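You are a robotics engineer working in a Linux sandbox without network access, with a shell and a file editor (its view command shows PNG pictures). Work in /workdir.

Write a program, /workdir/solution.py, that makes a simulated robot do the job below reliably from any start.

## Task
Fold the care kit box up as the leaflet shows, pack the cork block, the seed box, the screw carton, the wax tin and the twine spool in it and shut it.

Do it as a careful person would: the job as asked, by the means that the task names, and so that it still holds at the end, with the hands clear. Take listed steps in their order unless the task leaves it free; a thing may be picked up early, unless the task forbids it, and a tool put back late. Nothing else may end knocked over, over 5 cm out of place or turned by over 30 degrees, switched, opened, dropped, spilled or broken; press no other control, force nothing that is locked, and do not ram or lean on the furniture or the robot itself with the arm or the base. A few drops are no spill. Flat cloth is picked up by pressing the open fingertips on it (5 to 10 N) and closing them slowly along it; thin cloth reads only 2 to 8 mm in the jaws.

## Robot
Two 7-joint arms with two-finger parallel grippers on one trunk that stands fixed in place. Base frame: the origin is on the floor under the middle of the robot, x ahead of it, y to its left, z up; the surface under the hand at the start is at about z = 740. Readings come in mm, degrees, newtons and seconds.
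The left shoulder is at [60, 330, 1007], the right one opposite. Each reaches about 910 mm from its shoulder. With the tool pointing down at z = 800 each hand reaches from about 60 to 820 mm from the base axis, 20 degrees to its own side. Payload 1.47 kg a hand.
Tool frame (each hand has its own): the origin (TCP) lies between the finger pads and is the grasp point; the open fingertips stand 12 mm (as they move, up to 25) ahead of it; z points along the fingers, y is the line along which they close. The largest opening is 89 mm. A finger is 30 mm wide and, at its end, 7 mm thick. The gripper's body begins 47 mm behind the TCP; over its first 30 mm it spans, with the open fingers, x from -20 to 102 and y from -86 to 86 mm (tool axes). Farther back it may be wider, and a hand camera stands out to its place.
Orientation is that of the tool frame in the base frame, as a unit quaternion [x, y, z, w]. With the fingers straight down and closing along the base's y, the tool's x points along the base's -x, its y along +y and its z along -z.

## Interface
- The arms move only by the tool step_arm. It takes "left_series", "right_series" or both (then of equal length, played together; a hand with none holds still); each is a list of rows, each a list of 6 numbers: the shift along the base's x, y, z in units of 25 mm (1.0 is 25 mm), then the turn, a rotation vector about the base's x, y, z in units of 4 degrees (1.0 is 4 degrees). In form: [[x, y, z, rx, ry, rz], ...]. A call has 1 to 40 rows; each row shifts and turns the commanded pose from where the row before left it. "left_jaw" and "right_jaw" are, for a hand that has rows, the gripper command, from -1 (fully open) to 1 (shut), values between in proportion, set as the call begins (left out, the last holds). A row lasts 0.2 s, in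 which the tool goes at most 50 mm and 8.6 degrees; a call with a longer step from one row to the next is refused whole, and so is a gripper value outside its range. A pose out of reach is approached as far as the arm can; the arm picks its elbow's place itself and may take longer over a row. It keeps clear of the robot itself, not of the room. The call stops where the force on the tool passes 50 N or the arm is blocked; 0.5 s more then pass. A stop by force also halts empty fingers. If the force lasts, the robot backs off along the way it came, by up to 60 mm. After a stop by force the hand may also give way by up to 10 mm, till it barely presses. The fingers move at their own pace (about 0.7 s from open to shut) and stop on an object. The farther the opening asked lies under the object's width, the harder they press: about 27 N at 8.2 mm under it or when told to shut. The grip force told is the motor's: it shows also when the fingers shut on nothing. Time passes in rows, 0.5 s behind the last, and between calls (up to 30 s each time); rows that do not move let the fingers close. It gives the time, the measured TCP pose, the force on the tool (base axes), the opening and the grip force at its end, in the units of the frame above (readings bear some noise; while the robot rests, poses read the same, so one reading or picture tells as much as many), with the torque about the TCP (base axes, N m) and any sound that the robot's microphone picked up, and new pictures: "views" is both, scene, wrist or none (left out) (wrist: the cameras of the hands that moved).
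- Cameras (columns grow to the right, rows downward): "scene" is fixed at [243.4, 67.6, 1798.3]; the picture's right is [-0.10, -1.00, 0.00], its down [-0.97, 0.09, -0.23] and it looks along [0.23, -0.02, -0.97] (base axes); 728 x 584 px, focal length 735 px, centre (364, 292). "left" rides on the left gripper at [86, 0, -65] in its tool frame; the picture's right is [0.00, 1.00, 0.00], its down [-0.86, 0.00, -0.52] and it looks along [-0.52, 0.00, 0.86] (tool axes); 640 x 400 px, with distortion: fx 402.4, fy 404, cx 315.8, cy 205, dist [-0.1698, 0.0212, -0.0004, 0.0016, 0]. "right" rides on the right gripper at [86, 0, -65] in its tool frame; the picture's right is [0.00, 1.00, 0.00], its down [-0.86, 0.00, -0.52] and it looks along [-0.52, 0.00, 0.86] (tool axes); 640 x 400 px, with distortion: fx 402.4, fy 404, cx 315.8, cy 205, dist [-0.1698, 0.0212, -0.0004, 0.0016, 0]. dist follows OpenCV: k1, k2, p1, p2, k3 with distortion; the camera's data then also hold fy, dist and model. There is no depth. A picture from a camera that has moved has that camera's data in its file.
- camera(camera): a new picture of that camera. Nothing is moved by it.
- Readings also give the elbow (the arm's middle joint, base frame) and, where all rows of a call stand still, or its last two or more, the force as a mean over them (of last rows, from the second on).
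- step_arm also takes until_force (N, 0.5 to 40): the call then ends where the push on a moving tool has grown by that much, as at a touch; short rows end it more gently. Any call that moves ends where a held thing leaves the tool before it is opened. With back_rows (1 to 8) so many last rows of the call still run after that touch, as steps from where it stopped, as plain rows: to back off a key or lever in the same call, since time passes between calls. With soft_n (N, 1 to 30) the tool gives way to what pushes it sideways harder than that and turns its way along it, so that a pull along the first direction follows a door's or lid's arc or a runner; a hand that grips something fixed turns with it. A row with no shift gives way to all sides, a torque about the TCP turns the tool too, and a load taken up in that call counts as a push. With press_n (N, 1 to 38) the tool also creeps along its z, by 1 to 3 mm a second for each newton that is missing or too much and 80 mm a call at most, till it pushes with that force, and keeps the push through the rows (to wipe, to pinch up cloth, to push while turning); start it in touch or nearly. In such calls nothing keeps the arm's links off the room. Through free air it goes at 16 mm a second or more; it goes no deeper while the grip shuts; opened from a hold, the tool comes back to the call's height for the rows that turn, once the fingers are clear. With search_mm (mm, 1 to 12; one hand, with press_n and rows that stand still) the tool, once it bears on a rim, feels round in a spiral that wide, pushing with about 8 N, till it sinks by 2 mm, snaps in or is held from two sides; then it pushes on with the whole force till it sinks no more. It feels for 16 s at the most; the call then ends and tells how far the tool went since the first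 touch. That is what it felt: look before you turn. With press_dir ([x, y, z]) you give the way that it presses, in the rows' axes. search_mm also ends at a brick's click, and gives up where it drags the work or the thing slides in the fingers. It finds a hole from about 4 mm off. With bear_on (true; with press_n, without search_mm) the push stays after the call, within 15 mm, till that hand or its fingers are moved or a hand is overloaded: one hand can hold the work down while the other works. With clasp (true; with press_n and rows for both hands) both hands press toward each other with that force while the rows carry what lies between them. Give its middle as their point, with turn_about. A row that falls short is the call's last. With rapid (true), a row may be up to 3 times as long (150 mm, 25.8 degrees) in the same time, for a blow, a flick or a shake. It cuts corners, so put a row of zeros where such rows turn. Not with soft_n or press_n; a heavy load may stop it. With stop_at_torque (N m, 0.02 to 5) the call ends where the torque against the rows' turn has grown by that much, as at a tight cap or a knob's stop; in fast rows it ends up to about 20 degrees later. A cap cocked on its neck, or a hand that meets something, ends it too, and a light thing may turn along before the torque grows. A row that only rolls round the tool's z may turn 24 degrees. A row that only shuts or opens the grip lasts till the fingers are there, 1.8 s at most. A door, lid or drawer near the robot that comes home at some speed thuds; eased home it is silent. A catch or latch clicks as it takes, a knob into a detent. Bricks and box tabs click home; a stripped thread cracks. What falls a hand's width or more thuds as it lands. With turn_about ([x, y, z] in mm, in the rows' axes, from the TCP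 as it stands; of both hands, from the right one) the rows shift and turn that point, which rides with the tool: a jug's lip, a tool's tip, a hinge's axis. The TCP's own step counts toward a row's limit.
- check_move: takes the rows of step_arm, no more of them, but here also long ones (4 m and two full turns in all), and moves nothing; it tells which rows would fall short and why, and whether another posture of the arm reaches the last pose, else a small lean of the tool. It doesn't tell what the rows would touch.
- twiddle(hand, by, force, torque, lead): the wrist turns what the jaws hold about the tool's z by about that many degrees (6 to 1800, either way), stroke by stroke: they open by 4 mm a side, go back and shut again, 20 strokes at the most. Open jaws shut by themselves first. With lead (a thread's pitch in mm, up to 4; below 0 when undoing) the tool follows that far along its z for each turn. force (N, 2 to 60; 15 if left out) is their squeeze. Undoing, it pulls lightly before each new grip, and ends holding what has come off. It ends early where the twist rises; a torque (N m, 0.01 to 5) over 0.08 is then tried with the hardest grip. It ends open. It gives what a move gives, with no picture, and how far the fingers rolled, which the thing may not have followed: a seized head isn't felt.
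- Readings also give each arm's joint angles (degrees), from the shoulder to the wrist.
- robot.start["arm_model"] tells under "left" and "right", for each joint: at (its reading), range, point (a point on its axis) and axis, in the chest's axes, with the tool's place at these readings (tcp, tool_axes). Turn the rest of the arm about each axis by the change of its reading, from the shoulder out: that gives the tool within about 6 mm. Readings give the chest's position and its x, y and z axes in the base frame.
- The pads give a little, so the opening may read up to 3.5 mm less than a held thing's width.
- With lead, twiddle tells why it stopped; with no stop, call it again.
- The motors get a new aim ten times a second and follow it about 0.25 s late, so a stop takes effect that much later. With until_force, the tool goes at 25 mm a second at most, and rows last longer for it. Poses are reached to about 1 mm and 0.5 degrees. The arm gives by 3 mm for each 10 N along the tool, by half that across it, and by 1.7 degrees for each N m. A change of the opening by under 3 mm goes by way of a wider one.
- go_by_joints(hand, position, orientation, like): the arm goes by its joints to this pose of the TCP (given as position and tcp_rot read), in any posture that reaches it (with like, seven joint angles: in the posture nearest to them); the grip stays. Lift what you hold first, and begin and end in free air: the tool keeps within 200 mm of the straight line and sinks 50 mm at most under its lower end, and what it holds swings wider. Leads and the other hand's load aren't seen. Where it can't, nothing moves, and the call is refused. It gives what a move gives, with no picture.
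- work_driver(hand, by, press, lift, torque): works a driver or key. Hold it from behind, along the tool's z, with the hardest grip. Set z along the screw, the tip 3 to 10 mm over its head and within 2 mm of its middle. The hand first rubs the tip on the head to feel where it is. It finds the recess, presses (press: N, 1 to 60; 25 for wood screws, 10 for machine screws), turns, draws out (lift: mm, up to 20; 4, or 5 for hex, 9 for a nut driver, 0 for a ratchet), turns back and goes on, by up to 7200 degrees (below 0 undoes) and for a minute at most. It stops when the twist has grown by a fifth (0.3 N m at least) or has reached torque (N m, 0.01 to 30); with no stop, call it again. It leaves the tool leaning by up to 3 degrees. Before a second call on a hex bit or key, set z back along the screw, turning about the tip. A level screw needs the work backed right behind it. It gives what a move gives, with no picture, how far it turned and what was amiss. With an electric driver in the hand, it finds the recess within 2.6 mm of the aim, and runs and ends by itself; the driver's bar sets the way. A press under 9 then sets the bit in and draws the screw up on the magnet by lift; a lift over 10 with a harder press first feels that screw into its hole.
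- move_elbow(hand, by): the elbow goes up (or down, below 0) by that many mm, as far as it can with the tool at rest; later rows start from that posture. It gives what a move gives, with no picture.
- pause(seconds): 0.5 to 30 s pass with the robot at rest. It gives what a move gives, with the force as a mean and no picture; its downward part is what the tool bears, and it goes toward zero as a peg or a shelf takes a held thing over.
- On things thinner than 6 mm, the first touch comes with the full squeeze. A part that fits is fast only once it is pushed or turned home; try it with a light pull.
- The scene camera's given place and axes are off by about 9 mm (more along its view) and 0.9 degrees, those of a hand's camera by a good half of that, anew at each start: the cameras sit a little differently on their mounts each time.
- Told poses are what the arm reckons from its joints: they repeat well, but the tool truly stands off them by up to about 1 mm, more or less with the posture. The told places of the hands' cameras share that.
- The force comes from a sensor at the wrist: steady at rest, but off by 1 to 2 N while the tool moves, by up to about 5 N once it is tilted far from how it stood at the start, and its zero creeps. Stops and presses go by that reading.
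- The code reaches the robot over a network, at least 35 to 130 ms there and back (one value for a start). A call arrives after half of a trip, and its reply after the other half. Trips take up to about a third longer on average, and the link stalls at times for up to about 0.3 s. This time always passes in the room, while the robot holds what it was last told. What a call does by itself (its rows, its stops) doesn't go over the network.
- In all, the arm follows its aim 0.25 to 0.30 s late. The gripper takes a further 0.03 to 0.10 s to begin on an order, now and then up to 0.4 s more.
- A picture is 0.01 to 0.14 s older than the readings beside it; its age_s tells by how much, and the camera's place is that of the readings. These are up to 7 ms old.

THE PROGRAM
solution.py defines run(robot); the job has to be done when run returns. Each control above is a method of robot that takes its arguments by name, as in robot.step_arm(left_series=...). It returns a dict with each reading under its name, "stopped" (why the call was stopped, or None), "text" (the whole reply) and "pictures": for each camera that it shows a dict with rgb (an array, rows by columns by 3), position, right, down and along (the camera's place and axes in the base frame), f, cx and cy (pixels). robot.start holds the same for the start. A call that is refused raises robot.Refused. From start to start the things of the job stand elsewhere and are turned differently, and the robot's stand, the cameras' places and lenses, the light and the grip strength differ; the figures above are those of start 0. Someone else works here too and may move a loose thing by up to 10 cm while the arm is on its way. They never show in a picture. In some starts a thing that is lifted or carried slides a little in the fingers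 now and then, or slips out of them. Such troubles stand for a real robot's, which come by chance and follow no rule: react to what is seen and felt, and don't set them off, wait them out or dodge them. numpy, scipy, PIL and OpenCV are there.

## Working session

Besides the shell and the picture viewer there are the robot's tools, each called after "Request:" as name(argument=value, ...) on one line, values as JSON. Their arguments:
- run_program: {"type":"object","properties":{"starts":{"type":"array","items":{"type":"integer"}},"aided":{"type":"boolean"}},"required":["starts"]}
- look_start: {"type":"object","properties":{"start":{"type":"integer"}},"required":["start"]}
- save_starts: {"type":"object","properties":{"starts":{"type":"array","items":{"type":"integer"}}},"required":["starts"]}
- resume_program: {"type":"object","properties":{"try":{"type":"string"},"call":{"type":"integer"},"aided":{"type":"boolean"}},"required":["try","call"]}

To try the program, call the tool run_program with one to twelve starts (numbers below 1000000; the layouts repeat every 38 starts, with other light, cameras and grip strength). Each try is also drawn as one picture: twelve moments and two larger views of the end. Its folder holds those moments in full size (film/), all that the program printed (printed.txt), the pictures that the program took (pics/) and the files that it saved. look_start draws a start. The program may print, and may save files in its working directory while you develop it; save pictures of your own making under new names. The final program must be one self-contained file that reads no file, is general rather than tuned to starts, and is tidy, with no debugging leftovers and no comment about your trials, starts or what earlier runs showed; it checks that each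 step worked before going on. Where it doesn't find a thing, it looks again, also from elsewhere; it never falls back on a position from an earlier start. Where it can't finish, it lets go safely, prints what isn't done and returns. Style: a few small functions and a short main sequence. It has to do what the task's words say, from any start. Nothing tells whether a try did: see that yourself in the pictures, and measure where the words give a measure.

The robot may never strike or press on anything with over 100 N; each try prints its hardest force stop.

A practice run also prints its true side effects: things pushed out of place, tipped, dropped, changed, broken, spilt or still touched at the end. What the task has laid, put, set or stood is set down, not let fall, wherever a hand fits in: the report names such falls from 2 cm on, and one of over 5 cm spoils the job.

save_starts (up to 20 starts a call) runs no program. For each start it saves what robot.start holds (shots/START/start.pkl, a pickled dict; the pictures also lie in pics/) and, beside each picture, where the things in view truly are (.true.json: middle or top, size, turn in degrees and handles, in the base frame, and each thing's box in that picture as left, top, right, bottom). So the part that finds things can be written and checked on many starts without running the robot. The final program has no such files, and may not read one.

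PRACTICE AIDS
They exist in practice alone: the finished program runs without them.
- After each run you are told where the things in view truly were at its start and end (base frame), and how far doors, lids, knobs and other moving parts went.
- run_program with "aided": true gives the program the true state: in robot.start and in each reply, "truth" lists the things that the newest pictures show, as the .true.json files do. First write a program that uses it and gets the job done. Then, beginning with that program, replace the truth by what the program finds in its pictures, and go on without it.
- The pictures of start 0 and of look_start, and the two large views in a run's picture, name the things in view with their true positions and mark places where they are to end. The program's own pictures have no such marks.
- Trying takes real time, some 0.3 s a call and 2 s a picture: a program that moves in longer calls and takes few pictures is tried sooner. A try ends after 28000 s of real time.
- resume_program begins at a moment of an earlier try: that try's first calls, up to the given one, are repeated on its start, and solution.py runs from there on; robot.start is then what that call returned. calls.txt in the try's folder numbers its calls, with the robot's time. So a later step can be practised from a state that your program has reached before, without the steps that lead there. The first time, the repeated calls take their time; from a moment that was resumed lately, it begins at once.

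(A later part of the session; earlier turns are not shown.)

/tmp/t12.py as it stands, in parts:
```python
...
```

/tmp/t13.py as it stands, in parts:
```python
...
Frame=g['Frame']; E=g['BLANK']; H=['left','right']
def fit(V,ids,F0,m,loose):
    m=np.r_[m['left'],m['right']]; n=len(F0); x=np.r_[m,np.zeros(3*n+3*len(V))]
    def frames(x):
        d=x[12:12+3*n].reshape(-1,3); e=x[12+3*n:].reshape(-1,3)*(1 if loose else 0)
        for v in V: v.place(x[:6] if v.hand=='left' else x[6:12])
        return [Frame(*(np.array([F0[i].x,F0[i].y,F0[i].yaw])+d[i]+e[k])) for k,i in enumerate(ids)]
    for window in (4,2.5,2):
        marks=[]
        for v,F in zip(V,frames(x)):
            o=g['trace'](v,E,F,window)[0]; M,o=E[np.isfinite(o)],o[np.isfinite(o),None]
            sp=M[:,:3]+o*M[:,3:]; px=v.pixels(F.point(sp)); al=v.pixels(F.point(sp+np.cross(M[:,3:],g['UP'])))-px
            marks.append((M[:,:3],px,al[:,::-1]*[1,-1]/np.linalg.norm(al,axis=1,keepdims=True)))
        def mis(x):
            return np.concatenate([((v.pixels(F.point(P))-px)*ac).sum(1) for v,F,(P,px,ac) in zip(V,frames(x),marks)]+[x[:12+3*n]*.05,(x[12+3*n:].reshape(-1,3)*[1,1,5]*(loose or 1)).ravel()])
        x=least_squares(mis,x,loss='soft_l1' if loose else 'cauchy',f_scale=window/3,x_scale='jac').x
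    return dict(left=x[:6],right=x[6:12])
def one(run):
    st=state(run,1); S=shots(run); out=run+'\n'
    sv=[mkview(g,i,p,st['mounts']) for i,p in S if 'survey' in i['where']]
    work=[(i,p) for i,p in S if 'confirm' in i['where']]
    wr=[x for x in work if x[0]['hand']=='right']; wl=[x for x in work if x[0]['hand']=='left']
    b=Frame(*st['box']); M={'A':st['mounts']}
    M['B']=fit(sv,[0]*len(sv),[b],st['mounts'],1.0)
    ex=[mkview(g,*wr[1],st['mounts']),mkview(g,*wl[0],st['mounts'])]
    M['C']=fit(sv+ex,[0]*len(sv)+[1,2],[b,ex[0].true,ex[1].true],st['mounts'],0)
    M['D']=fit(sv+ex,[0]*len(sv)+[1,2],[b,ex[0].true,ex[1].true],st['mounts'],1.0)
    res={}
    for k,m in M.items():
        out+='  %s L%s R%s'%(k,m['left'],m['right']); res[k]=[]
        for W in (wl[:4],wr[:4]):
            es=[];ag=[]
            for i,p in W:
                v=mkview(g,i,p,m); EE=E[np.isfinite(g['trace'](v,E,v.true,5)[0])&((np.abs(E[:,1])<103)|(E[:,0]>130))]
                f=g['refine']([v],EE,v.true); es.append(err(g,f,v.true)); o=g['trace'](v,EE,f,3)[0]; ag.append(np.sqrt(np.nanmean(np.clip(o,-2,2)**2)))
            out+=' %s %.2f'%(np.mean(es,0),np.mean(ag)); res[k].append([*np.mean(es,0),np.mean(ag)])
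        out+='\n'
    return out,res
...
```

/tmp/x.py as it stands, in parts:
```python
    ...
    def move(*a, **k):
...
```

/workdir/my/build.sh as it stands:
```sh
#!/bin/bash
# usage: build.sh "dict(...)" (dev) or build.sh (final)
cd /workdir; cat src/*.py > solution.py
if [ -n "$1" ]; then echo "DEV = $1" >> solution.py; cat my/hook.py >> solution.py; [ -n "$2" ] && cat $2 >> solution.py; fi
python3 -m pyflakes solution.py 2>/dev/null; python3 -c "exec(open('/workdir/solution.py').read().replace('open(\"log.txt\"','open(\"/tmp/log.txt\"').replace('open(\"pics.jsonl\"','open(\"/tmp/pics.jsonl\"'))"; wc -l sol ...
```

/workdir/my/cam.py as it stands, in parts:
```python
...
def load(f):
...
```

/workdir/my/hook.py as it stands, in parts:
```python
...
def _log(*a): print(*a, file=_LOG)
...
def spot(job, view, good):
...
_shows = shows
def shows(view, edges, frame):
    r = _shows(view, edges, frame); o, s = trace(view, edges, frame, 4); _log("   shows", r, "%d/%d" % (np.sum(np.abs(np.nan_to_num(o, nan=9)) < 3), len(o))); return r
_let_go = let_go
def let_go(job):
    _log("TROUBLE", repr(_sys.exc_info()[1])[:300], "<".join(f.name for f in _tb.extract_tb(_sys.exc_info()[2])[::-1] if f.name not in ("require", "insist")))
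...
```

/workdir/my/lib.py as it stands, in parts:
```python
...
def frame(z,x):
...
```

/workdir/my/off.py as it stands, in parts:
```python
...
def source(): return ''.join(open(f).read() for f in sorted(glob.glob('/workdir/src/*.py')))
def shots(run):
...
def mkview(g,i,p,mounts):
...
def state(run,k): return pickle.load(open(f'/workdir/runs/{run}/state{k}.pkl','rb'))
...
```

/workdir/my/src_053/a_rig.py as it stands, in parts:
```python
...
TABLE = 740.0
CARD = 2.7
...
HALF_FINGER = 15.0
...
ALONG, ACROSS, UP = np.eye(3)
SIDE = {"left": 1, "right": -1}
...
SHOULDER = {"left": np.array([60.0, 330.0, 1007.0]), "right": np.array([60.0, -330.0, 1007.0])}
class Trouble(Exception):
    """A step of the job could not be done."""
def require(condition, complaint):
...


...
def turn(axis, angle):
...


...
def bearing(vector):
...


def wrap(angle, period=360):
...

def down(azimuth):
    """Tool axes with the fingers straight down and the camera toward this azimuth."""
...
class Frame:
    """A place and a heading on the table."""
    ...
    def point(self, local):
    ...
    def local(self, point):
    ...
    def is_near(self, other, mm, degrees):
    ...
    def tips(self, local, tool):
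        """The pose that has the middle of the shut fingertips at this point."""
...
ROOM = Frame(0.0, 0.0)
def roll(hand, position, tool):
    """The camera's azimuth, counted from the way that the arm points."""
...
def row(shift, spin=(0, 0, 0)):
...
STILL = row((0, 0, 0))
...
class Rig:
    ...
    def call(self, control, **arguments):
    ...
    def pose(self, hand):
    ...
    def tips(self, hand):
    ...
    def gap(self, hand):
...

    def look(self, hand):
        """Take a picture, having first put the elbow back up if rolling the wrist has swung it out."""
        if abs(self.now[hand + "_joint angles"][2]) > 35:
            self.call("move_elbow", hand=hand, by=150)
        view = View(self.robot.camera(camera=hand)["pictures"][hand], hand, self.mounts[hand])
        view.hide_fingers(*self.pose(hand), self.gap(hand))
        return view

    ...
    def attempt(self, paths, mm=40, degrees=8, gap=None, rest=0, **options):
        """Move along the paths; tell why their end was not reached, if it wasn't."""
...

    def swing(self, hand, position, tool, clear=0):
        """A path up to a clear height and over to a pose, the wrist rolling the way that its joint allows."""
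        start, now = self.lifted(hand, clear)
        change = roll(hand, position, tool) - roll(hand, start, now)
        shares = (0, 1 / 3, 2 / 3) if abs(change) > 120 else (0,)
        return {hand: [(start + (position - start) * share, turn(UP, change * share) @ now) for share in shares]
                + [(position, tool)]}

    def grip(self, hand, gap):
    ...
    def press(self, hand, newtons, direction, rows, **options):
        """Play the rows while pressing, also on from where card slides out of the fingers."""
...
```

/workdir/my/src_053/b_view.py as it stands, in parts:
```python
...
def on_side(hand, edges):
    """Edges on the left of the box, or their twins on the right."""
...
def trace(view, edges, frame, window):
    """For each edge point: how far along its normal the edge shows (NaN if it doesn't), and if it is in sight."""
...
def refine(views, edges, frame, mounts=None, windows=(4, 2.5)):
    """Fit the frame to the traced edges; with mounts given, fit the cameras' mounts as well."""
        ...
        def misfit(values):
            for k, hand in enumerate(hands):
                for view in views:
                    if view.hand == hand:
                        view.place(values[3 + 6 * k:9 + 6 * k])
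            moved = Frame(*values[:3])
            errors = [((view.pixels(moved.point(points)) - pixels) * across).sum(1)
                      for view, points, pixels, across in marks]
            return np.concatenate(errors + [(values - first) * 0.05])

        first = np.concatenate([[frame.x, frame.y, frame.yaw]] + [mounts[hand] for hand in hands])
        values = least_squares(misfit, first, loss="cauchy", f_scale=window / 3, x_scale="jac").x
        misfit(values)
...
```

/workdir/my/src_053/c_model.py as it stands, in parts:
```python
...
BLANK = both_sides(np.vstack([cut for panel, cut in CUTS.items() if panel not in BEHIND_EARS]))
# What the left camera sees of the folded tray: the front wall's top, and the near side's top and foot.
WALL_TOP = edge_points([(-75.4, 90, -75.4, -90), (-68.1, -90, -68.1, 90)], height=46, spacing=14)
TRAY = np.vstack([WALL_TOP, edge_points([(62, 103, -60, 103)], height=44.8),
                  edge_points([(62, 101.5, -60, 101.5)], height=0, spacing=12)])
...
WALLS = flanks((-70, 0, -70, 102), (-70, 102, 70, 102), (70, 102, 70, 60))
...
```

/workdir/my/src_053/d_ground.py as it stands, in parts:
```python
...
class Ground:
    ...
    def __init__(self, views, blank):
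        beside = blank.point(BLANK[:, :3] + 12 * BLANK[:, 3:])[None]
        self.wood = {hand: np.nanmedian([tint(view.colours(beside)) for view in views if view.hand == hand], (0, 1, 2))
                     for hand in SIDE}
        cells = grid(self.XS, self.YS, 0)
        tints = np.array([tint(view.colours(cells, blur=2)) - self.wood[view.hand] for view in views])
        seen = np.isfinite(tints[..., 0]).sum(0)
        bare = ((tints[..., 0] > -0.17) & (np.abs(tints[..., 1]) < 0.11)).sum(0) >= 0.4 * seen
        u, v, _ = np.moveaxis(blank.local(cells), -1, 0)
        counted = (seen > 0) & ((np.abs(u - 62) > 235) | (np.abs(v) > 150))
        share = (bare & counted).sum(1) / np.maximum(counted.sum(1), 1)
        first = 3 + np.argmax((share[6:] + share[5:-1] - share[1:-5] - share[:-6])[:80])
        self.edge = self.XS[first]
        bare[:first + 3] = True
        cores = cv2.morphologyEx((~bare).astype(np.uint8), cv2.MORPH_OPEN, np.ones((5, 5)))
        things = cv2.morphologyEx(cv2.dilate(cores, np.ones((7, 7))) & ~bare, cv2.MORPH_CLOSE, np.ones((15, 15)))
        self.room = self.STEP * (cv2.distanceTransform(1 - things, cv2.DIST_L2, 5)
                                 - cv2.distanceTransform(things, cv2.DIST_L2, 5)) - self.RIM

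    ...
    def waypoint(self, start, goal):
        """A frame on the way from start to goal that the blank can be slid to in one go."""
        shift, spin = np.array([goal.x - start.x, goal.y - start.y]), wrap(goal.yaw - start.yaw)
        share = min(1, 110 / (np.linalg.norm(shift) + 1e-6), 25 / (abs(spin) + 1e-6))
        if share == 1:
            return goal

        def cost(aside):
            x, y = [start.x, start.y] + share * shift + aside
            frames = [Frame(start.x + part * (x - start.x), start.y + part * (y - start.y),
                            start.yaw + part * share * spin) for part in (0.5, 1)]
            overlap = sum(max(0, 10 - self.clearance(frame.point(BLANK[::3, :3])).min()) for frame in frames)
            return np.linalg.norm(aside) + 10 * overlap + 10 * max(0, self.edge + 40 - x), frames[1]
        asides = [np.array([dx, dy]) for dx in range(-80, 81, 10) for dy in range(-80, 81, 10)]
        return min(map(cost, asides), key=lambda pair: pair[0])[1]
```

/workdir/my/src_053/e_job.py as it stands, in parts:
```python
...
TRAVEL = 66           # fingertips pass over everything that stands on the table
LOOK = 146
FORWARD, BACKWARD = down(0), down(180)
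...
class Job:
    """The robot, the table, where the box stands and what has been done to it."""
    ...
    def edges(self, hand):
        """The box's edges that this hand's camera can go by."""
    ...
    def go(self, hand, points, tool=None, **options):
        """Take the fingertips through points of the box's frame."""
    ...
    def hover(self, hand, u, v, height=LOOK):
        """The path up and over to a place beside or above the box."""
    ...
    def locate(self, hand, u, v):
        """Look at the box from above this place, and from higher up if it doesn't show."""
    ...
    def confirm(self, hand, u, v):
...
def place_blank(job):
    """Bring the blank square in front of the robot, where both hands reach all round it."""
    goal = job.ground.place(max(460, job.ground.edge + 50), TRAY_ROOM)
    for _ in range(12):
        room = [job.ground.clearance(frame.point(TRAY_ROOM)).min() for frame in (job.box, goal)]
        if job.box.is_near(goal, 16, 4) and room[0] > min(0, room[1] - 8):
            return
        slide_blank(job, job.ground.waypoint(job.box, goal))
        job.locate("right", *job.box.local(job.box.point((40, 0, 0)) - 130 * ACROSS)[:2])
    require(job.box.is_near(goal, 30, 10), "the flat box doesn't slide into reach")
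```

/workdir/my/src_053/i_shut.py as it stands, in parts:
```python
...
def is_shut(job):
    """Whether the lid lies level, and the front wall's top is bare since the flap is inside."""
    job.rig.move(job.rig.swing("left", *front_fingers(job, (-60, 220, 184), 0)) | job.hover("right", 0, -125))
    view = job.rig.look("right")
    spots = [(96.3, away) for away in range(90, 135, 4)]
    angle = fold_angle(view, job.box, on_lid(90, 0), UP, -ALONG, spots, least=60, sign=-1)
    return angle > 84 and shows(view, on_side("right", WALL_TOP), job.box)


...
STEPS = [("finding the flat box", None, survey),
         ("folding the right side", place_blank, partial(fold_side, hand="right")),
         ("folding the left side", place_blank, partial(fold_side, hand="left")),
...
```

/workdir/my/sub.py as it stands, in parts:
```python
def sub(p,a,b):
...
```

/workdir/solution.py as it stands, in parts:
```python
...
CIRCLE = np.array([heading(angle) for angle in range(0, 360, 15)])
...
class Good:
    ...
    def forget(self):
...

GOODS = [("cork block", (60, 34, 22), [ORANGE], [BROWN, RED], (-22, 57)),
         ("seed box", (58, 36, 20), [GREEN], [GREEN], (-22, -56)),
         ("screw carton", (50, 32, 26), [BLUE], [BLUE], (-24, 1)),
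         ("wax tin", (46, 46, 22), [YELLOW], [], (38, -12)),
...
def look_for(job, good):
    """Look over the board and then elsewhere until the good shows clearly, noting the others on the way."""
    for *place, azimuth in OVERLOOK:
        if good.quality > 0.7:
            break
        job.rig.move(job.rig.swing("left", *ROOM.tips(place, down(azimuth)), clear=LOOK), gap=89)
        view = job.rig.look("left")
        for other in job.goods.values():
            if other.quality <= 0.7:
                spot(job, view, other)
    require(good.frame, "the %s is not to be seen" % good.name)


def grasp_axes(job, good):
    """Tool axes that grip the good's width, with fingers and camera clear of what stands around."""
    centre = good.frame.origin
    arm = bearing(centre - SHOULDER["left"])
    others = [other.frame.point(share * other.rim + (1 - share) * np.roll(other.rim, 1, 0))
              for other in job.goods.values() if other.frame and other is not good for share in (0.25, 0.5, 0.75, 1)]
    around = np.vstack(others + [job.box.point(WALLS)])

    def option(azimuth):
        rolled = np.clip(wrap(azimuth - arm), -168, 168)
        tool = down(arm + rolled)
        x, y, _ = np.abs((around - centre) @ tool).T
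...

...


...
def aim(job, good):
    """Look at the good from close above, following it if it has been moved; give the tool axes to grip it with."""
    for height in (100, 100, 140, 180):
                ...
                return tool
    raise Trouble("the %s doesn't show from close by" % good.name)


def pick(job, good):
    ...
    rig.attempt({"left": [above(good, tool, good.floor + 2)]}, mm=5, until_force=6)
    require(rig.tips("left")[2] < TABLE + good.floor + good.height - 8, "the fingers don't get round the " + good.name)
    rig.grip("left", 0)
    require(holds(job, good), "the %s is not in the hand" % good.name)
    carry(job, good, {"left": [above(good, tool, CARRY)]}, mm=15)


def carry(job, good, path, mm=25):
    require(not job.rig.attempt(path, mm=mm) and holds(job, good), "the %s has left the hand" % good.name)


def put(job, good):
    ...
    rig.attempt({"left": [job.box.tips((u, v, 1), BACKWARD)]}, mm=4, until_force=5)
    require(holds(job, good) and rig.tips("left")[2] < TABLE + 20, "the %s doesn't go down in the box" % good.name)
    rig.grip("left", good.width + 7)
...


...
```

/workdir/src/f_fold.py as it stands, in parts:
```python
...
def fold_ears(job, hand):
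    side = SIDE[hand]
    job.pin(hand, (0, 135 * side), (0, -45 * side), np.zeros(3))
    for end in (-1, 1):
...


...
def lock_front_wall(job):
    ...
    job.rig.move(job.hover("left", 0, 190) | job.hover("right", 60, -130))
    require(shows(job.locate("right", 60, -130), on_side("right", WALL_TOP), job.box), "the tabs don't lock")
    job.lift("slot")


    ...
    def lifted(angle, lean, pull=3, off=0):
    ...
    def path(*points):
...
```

```bash
cd /workdir; python3 - <<'E'
s=open('/tmp/t13.py').read()
s=s.replace("def fit(V,ids,F0,m,loose):","def fit(V,ids,F0,m,loose,pw=np.full(6,.05)):").replace("[x[:12+3*n]*.05,","[(x[:12]-m)*np.tile(pw,2),x[12:12+3*n]*.05,")
a=s.index("    M['B']"); b=s.index("    res={}")
s=s[:a]+"""    ex=[mkview(g,*wr[1],st['mounts']),mkview(g,*wl[0],st['mounts'])]
    M['B']=fit(ex,[0,1],[ex[0].true,ex[1].true],st['mounts'],0,np.array([1,1,1,6,6,6.]))
    M['C']=fit(ex,[0,1],[ex[0].true,ex[1].true],st['mounts'],0,np.array([.3,.3,.3,2,2,2]))
    M['D']=fit(ex,[0,1],[ex[0].true,ex[1].true],st['mounts'],0,np.array([.3,.3,.3,1,1,1]))
"""+s[b:]
s=s.replace("Pool(4)","Pool(2)")
open('/tmp/t14.py','w').write(s)
E
time python3 /tmp/t14.py 057_start{6,10,13,14,19,23,24} 052_start{0,1,3,5} | grep -A4 -E "start23|start6|start13|^A mean"
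```

```text
057_start6
  A L[ 0.2  3.7  8.5  0.2 -0.4  0.4] R[-1.1 -8.0  2.8 -0.2  0.1  0.3] [ 0.5 -1.2  0.4] 0.39 [ 0.5  1.6  0.1] 0.82
  B L[ 0.2  3.9  8.0  0.2 -0.5  0.4] R[-1.1 -8.0  2.8 -0.1  0.2  0.3] [-0.2 -1.1  0.4] 0.25 [ 0.6  0.8  0.1] 0.28
  C L[ 0.2  4.0  7.9  0.3 -0.5  0.4] R[-1.1 -8.0  2.8 -0.1  0.2  0.3] [-0.2 -1.0  0.4] 0.24 [ 0.6  0.8  0.1] 0.30
  D L[ 0.2  4.0  7.8  0.3 -0.5  0.4] R[-1.1 -8.0  2.8 -0.1  0.2  0.3] [-0.2 -1.0  0.4] 0.23 [ 0.6  0.8  0.1] 0.29
--
057_start13
  A L[ 7.2 -3.2  3.8 -0.3  0.7  0.0] R[-0.1 -3.8 -6.0  0.1  0.5 -0.3] [ 0.4 -0.4 -0.3] 1.06 [-0.7  0.8 -0.7] 0.80
  B L[ 7.2 -3.0  2.5 -0.0  0.4 -0.0] R[-0.1 -3.8 -6.1  0.2  0.5 -0.3] [-2.0  1.0 -0.4] 0.43 [-0.5 -0.2 -0.7] 0.28
  C L[ 7.2 -2.6  2.5  0.0  0.4 -0.1] R[-0.1 -3.7 -6.1  0.2  0.5 -0.3] [-1.6  0.6 -0.2] 0.45 [-0.5 -0.2 -0.7] 0.28
  D L[ 7.2 -2.6  2.5  0.0  0.4 -0.1] R[-0.1 -3.7 -6.1  0.2  0.5 -0.3] [-1.5  0.6 -0.2] 0.43 [-0.5 -0.2 -0.7] 0.28
--
057_start23
  A L[-4.9  0.8  8.6 -0.4  0.6 -0.5] R[ 1.3 -5.5 12.1 -0.2  0.1  0.1] [ 0.7 -0.4  0.2] 0.89 [ 1.1  1.4  0.1] 0.84
  B L[-4.9  0.7  8.7 -0.3  0.4 -0.5] R[ 1.3 -5.4  8.2  0.1  0.1  0.0] [-0.3  0.2  0.2] 0.27 [ 0.1 -0.1  0.1] 0.30
  C L[-4.9  0.7  8.7 -0.3  0.5 -0.5] R[ 1.3 -4.9  8.5  0.1  0.1  0.0] [-0.0  0.3  0.3] 0.29 [ 0.1  0.5  0.1] 0.31
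  D L[-4.9  0.7  8.7 -0.3  0.5 -0.5] R[ 1.3 -4.9  8.5  0.1  0.1  0.0] [ 0.0  0.3  0.3] 0.29 [ 0.1  0.5  0.1] 0.31
--
A mean [-0.40 -0.53  0.12  0.63 -0.56  0.37  0.02  0.64] std [ 0.88  0.60  0.54  0.24  0.98  0.80  0.43  0.16]
B mean [-1.29  0.12  0.12  0.33 -0.43 -0.17  0.02  0.30] std [ 0.97  0.73  0.54  0.07  0.85  0.64  0.44  0.03]
C mean [-1.14  0.03  0.16  0.34 -0.39 -0.12  0.02  0.29] std [ 0.84  0.61  0.54  0.07  0.81  0.67  0.43  0.03]
D mean [-1.07  0.03  0.19  0.33 -0.38 -0.12  0.02  0.29] std [ 0.74  0.62  0.54  0.08  0.79  0.67  0.43  0.03]
real	0m35.617s
user	0m33.762s
sys	0m1.761s
```

```bash
cd /workdir; cp -r src my/src_057; cat my/sub.py; python3 - <<'E'
import sys; sys.path.insert(0,'my')
from sub import *
# --- rig
sub('a_rig','''    def look(self, hand):
        """Take a picture, having first put the elbow back up if rolling the wrist has swung it out."""
        if abs(self.now[hand + "_joint angles"][2]) > 35:
            self.call("move_elbow", hand=hand, by=150)
''','''    def wound(self, hand):
        """The wrist's roll as it stands, which may be over half a turn."""
        joint = SIDE[hand] * self.now[hand + "_joint angles"][6]
        return joint + wrap(roll(hand, *self.pose(hand)) - joint)

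    def raise_elbow(self, hand):
        """Put the elbow back up if rolling the wrist has swung it out."""
        if abs(self.now[hand + "_joint angles"][2]) > 35:
            self.call("move_elbow", hand=hand, by=150)

    def look(self, hand):
        self.raise_elbow(hand)
''')
sub('a_rig','''    def swing(self, hand, position, tool, clear=0):''','''    def shifted(self, hand, position):
        """The hand's pose at another place, with the wrist's roll kept."""
        start, tool = self.pose(hand)
        return position, turn(UP, bearing(position - SHOULDER[hand]) - bearing(start - SHOULDER[hand])) @ tool

    def swing(self, hand, position, tool, clear=0):''')
sub('a_rig','''roll(hand, position, tool) - roll(hand, start, now)''','''roll(hand, position, tool) - self.wound(hand)''')
# --- view
sub('b_view','''            return np.concatenate(errors + [(values - first) * 0.05])

        first = np.concatenate([[frame.x, frame.y, frame.yaw]] + [mounts[hand] for hand in hands])
''','''            return np.concatenate(errors + [(values - first) * inertia])

        first = np.concatenate([[frame.x, frame.y, frame.yaw]] + [mounts[hand] for hand in hands])
        inertia = np.repeat([0.05] + [0.3, 1] * len(hands), 3)
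''')
sub('b_view','''def shows(view, edges, frame):
    """Whether the picture shows most of these edges."""
    return np.mean(np.abs(np.nan_to_num(trace(view, edges, frame, 4)[0], nan=9)) < 3) > 0.5
''','''def shows(view, edges, frame, within=3):
    """Whether the picture shows most of these edges."""
    return np.mean(np.abs(np.nan_to_num(trace(view, edges, frame, within + 1)[0], nan=99)) < within) > 0.5
''')
# --- model
sub('c_model','''TRAY = np.vstack(''','''WALL_MIDDLE = WALL_TOP[np.abs(WALL_TOP[:, 1]) < 45]
TRAY = np.vstack(''')
# --- ground
sub('d_ground','''        counted = (seen > 0) & ((np.abs(u - 62) > 235) | (np.abs(v) > 150))
''','''        counted = (seen > 0) & ((np.abs(u - 62) > 235) | (np.abs(v) > 150))
''')
sub('d_ground','''        bare[:first + 3] = True
''','''        bare[:first + 3] = True
        bare |= (np.abs(u - 62) < 232) & (np.abs(v) < np.interp(u, *BREADTH))
''')
sub('c_model','''# What the left camera''','''BREADTH = (-168, -127, -126, 120, 238, 256, 291), (100, 102, 147, 147, 135, 96, 84)
# What the left camera''')
sub('d_ground','''for dx in range(-80, 81, 10) for dy in range(-80, 81, 10)]''','''for dx in range(-80, 81, 10) for dy in range(-80, 81, 10) if np.hypot(dx, dy) < 81]''')
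# --- job
sub('e_job','''    require(job.box.is_near(goal, 30, 10), "the flat box doesn't slide into reach")
''','''    require(job.box.is_near(goal, 30, 10), "the flat box doesn't slide into reach")


def true_cameras(job):
    """Fit the cameras' mounts once more, from where they look while the hands work."""
    job.rig.move(job.hover("left", 0, 135) | job.hover("right", 0, -135))
    views = [job.confirm(hand, 0, 135 * SIDE[hand]) for hand in SIDE]
    job.box = refine(views, BLANK, job.box, job.rig.mounts, windows=(5, 3, 2))
''')
sub('f_fold','''(0, 135 * side), (0, -45 * side), np.zeros(3))''','''(0, 135 * side), (0, -70 * side), np.zeros(3))''')
sub('f_fold','''    require(shows(job.locate("right", 60, -130), on_side("right", WALL_TOP), job.box), "the tabs don't lock")''',
'''    require(shows(job.locate("right", 60, -130), WALL_MIDDLE, job.box, within=6), "the tabs don't lock")''')
sub('i_shut','''shows(view, on_side("right", WALL_TOP), job.box)''','''shows(view, WALL_TOP, job.box, within=6)''')
sub('i_shut','''         ("folding the right side"''','''         ("placing the flat box", place_blank, true_cameras),
         ("folding the right side"''')
E
sed -i 's/^def shows(view, edges, frame):\n//' my/hook.py; python3 - <<'E'
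s=open('/workdir/my/hook.py').read()
s=s.replace('''def shows(view, edges, frame):
    r = _shows(view, edges, frame); o, s = trace(view, edges, frame, 4); _log("   shows", r, "%d/%d" % (np.sum(np.abs(np.nan_to_num(o, nan=9)) < 3), len(o))); return r''','''def shows(view, edges, frame, within=3):
    r = _shows(view, edges, frame, within); o, s = trace(view, edges, frame, within + 1); _log("   shows", r, "%d/%d" % (np.sum(np.abs(np.nan_to_num(o, nan=99)) < within), len(o))); return r''')
open('/workdir/my/hook.py','w').write(s)
E
cat > /tmp/t15.py <<'E'
import sys; sys.path.insert(0,'/workdir/my')
from off import *
g={}; exec(source(),g)
for run in sys.argv[1:]:
    st=state(run,1); out=[]
    for i,p in shots(run):
        w=i['where']
        if i['hand']=='right' and any(k in w for k in('lock_front_wall','crease_front','is_shut')) :
            v=mkview(g,i,p,st['mounts']); F=v.true
            E=g['WALL_TOP'] if 'is_shut' in w else g['WALL_MIDDLE']
            o=g['trace'](v,E,F,7)[0]
            out.append('%s %d/%d'%(w.split('<')[-1 if 'is_shut' not in w else 1][:6],np.sum(np.abs(np.nan_to_num(o,nan=99))<6),len(o)))
    print(run,out)
E
python3 /tmp/t15.py 057_start{6,10,13,14,19,23,24} 052_start{0,1,3,5}; python3 /tmp/t9.py 057_start9 057_start23 057_start6 057_start19
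```

```text
def sub(p,a,b):
    p='/workdir/src/'+p+'.py';s=open(p).read();assert a in s,(p,a);open(p,'w').write(s.replace(a,b))
def between(p,a,b,new):
    "replace from marker a up to (not including) marker b"
    p='/workdir/src/'+p+'.py';s=open(p).read();i=s.index(a);j=s.index(b,i+1) if b else len(s);open(p,'w').write(s[:i]+new+s[j:])
057_start6 ['crease 2/14', 'lock_f 14/14', 'is_shu 20/26']
057_start10 ['crease 0/14', 'lock_f 14/14', 'is_shu 18/26']
057_start13 ['crease 5/14', 'lock_f 14/14']
057_start14 ['crease 0/14', 'lock_f 14/14', 'is_shu 18/26']
057_start19 ['crease 2/14', 'lock_f 14/14', 'is_shu 26/26']
057_start23 ['crease 4/14', 'lock_f 14/14', 'lock_f 14/14', 'lock_f 14/14']
057_start24 ['crease 0/14', 'lock_f 14/14', 'is_shu 18/26']
052_start0 ['crease 6/14', 'lock_f 14/14']
052_start1 ['crease 2/14', 'lock_f 14/14', 'is_shu 26/26']
052_start3 ['crease 2/14', 'lock_f 14/14']
052_start5 ['crease 2/14', 'lock_f 14/14', 'is_shu 24/26']
057_start23 [-0.1  0.9  0.4] [np.float64(0.99), np.float64(0.95)] edge 368.0 corner room [-4.   0.   6.4  6.4] ['460,-128 c12 b137', '400,-140 c33 b161', '470,-140 c44 b177']
057_start6 [ 0.5  0.8 -0.6] [np.float64(1.0), np.float64(0.98)] edge 320.0 corner room [ 4.8 -4.  -4.   0.8] ['460,-224 c12 b9', '400,-204 c14 b13', '470,-188 c12 b11']
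057_start9 [ 0.2  0.  -0. ] [np.float64(1.0), np.float64(0.99)] edge 416.0 corner room [  0.8 -12.    0.8   8.8] ['466,-140 c33 b33', '406,-140 c16 b19', '494,-148 c12 b26']
057_start19 [-3.5 -1.  -1.3] [np.float64(0.91), np.float64(0.95)] edge 412.0 corner room [ 8.   6.4 -4.  13.6] ['462,-216 c13 b11', '402,-196 c12 b10', '490,-204 c12 b34']
```

```bash
cd /workdir; grep -m3 "PIC" runs/057_start19/log.txt; python3 /tmp/t12.py 057_start19 | head -8; python3 -c "
import pickle
s=pickle.load(open('runs/057_start19/state1.pkl','rb'));print(s['box'],s['mounts'])"; grep -E "recognise" runs/057_start19/log.txt | head -12
```

```text
4 look<survey PIC right box 566.0 -283.0 13.0 
6 look<survey PIC right box 566.0 -283.0 13.0 
8 look<survey PIC right box 566.0 -283.0 13.0 
057_start19
10 [-2.52 -0.68 -1.06] [-0.77 -1.9  -1.35 -0.54 -0.33  0.54] [-1.09 -5.53 -7.6   0.21  0.52  0.69] [np.float64(0.9), np.float64(0.99)]
7 [-3.44 -0.93 -1.29] [ 0.15 -1.99 -1.35 -0.57 -0.49  0.72] [ 0.08 -5.41 -8.05  0.27  0.32  0.91] [np.float64(0.9), np.float64(1.0)]
4 [-3.53 -0.99 -1.33] [ 0.27 -1.77 -1.38 -0.53 -0.52  0.75] [ 0.17 -5.52 -8.1   0.26  0.3   0.93] [np.float64(0.91), np.float64(1.0)]
2.5 [-3.59 -1.03 -1.35] [ 0.2  -1.45 -1.42 -0.47 -0.52  0.78] [ 0.21 -5.71 -8.21  0.24  0.29  0.92] [np.float64(0.91), np.float64(0.99)]
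2 [-3.5  -1.03 -1.31] [ 0.05 -1.41 -1.56 -0.46 -0.49  0.76] [ 0.15 -5.85 -8.25  0.23  0.3   0.87] [np.float64(0.91), np.float64(0.95)]
4 [-3.57 -0.97 -1.34] [ 0.23 -1.55 -1.38 -0.49 -0.52  0.78] [ 0.27 -5.5  -8.11  0.26  0.29  0.94] [np.float64(0.91), np.float64(1.0)]
2.5 [-3.59 -1.03 -1.35] [ 0.16 -1.39 -1.43 -0.47 -0.52  0.78] [ 0.22 -5.71 -8.21  0.24  0.29  0.93] [np.float64(0.91), np.float64(0.99)]
(np.float64(562.8171318868015), np.float64(-284.80334343502795), np.float64(11.68127476103148)) {'left': array([ 0.11086327, -1.41540845, -1.5264522 , -0.46779842, -0.50253389,
        0.76094373]), 'right': array([ 0.11071038, -5.84071049, -8.24355662,  0.23454275,  0.30703871,
        0.87893333])}
   recognise True err [-1.5  0.3 -1.4] agree 0.92 was off [-24.4  23.3  -5.8]
   recognise True err [-0.6  0.5 -0.6] agree 1.00 was off [-11.5   9.6  -3. ]
   recognise True err [-1.   0.2 -0.6] agree 1.00 was off [-0.6  0.5 -0.6]
   recognise True err [-1.6  0.6 -0.5] agree 1.00 was off [-1.9  1.2 -0.6]
   recognise True err [-1.2  1.  -1.3] agree 0.97 was off [-2.5  1.7 -1.5]
   recognise True err [-1.7  0.3 -1.1] agree 0.90 was off [-0.2 -0.1 -1.3]
   recognise True err [-1.3  1.5 -1.1] agree 0.91 was off [-2.7  0.4 -1.1]
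   recognise True err [-0.4  0.8 -1.3] agree 0.90 was off [-3.3  1.6 -1.1]
   recognise True err [-1.4  0.4 -1.3] agree 0.89 was off [ 0.6  0.8 -1.3]
   recognise True err [-0.8  1.6 -1.3] agree 0.89 was off [-1.4  0.4 -1.3]
   recognise True err [-1.2  0.4 -0.4] agree 0.81 was off [-2.9  0.7 -0.3]
   recognise True err [-1.7  0.6 -0.5] agree 0.88 was off [-0.2  1.3 -0.4]
```

```bash
cd /workdir; cat > src/h_pack.py <<'E'


# ---------------------------------------------------------------- packing

CARRY = 58
OVERLOOK = [(430, 150, 180), (440, 270, -160), (450, -100, 180), (520, 100, -90), (520, 100, 90)]


def look_for(job, good):
    """Look over the board and then elsewhere until the good shows clearly, noting the others on the way."""
    for k, (x, y, azimuth) in enumerate(OVERLOOK):
        if good.quality > 0.7 and (k > 1 or all(other.frame for other in job.goods.values())):
            break
        job.rig.move(job.rig.swing("left", *ROOM.tips((x, y, 230), down(azimuth)), clear=LOOK), gap=89)
        view = job.rig.look("left")
        for other in job.goods.values():
            if other.quality <= 0.7:
                spot(job, view, other)
    require(good.frame, "the %s is not to be seen" % good.name)


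def neighbours(job, good):
    """Points on the outlines of the other goods and of the box's walls."""
    outlines = [other.frame.point(share * other.rim + (1 - share) * np.roll(other.rim, 1, 0))
                for other in job.goods.values() if other.frame and other is not good for share in (0.25, 0.5, 0.75, 1)]
    return np.vstack(outlines + [job.box.point(WALLS)])


def crowding(good, centre, tool, around):
    """How far the things around reach into the room that the good and the fingers need."""
    x, y, _ = np.abs((around - centre) @ tool).T
    return max(np.minimum(HALF_FINGER + 5 - x, good.width / 2 + 28 - y).max(),
               np.minimum(good.length / 2 - x, good.width / 2 - y).max())


def grasp_axes(job, good):
    """Tool axes that grip the good's width, with fingers and camera clear of what stands around."""
    centre, around = good.frame.origin, neighbours(job, good)
    arm = bearing(centre - SHOULDER["left"])

    def option(azimuth):
        rolled = np.clip(wrap(azimuth - arm), -168, 168)
        tool = down(arm + rolled)
        camera = centre + 115 * tool[:, 0]
        u, v, _ = job.box.local(camera)
        near = 5 * max(0, crowding(good, centre, tool, around)) + 5 * max(0, min(u - 50, 150 - abs(v)))
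        return near + 2 * max(0, camera[0] - 660) + abs(wrap(azimuth - arm - rolled)) + abs(rolled + 125) / 20, tool

    azimuths = range(0, 360, 10) if good.round else (good.frame.yaw, good.frame.yaw + 180)
    return min(map(option, azimuths), key=lambda pair: pair[0])[1]


def above(good, tool, height):
    return ROOM.tips((good.frame.x, good.frame.y, height), tool)


def holds(job, good):
    return -5 < job.rig.gap("left") - good.width < 4


def aim(job, good):
    """Look at the good from close above, following it if it has been moved; give the tool axes to grip it with."""
    rig = job.rig
    for height in (100, 100, 140, 180):
        if not good.frame:
            look_for(job, good)
        expected, aimed = good.frame.origin, grasp_axes(job, good)
        rig.move(rig.swing("left", *above(good, aimed, LOOK), clear=LOOK), gap=89)
        rig.move({"left": [above(good, aimed, height)]})
        good.forget()
        spot(job, rig.look("left"), good)
        if good.frame and np.linalg.norm(good.frame.origin - expected) < 25:
            tool = grasp_axes(job, good)
            if tool[:, 0] @ aimed[:, 0] > 0.8:
                return tool
    raise Trouble("the %s doesn't show from close by" % good.name)


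def draw_clear(job, good, tool):
    """Draw the good, under the shut fingertips, away from what leaves the fingers no room."""
    rig, centre, around = job.rig, good.frame.origin, neighbours(job, good)

    def cost(shift):
        return (sum(crowding(good, centre + part * shift, tool, around) for part in (0.3, 0.6, 1, 1))
                + 4 * max(0, job.ground.edge + 50 - (centre + shift)[0]))

    shift = min(24 * CIRCLE, key=cost)
    rig.move({"left": [rig.lifted("left", TRAVEL), above(good, tool, TRAVEL)]})
    rig.grip("left", 0)
    rig.attempt({"left": [above(good, tool, good.height - 4)]}, mm=3, until_force=3)
    rig.press("left", 6, -UP, [STILL] * 3 + [row(shift / 7)] * 8)


def pick(job, good):
    rig, tool = job.rig, aim(job, good)
    if crowding(good, good.frame.origin, tool, neighbours(job, good)) < 6:
        rig.move({"left": [above(good, tool, CARRY)]}, gap=good.width + 16)
        rig.attempt({"left": [above(good, tool, good.floor + 2)]}, mm=5, until_force=6)
    if rig.tips("left")[2] > TABLE + good.floor + good.height - 6:
        draw_clear(job, good, tool)
        raise Trouble("the fingers don't get round the " + good.name)
    rig.grip("left", 0)
    require(holds(job, good), "the %s is not in the hand" % good.name)
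    carry(job, good, {"left": [above(good, tool, CARRY)]}, mm=15)


def carry(job, good, path, mm=25):
    stopped = job.rig.attempt(path, mm=mm)
    require(holds(job, good), "the %s has left the hand" % good.name)
    require(not stopped, stopped)


def route(job, good):
    """Two stops on the way to the box's left wall that keep the good from passing over the others."""
    start, end = job.box.local(good.frame.origin), np.array([good.slot[0], 110, 0])
    around = job.box.local(neighbours(job, good)[:-len(WALLS)])

    def cost(stops):
        way = np.vstack([np.linspace(a, b, 10) for a, b in zip([start, *stops], [*stops, end])])
        nearest = np.linalg.norm(way[:, None] - around, axis=2).min(1, initial=np.inf)
        return np.linalg.norm(np.diff(way, axis=0), axis=1) @ (1 + np.maximum(0, 35 - nearest[1:]))

    free = [(u, v, 0) for u in range(-40, 201, 30) for v in range(160, 461, 30) if v > 145 + 0.7 * u]
    return min(((first, (u, 160, 0)) for first in free for u in (-40, -10, 20)), key=cost)


def put(job, good):
    """Carry the good low over the box's wall and set it down in its place, or else take it back."""
    rig, (u, v) = job.rig, good.slot
    home, stops = rig.pose("left"), [job.box.tips(stop + CARRY * UP, BACKWARD) for stop in route(job, good)]
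    carry(job, good, {"left": [rig.shifted("left", position) for position, _ in stops]})
    carry(job, good, rig.swing("left", *stops[-1]))
    rig.raise_elbow("left")
    carry(job, good, {"left": [job.box.tips((u, across, CARRY), BACKWARD) for across in (110, v)]})
    rig.attempt({"left": [job.box.tips((u, v, 1), BACKWARD)]}, mm=4, until_force=5)
    require(holds(job, good), "the %s has left the hand" % good.name)
    if rig.tips("left")[2] > TABLE + 20:
        carry(job, good, rig.swing("left", *home, clear=CARRY))
        raise Trouble("the %s doesn't go down in the box" % good.name)
    rig.grip("left", good.width + 7)
    good.frame, good.floor, good.quality = Frame(*job.box.point((u, v, 0))[:2], job.box.yaw), CARD, 1.0
    job.go("left", [(u, v, TRAVEL), (-20, 190, LOOK)], BACKWARD)


def pack(job, name):
    good = job.goods[name]
    job.rig.move({"left": [job.rig.shifted("left", job.box.tips((-20, 190, LOOK), BACKWARD)[0])]})
    job.confirm("right", 20, -130)
    job.rig.move(job.hover("right", 20, -280))
    try:
        pick(job, good)
        put(job, good)
    except Trouble:
        good.forget()
        raise
E
python3 - <<'E'
import sys; sys.path.insert(0,'/workdir/my')
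from sub import *
sub('g_goods','(-22, 57)','(-22, -57)'); sub('g_goods','(-22, -56)','(-22, 1)'); sub('g_goods','(-24, 1)','(-24, 58)')
E
cat > my/x_after.py <<'E'


# dev: picture of each good after it is put
_go0 = Job.go
def _go(self, hand, points, tool=None, **o):
    if _sys._getframe(1).f_code.co_name == "put":
        u, v, _ = points[0]
        _go0(self, hand, [points[0]], tool); _go0(self, hand, [(u, v, 100)], tool, gap=89); self.rig.look("left")
        points = points[1:]
    _go0(self, hand, points, tool, **o)
Job.go = _go
E
my/build.sh "dict(tries=4)" my/x_after.py
```

```text
1501 solution.py
```

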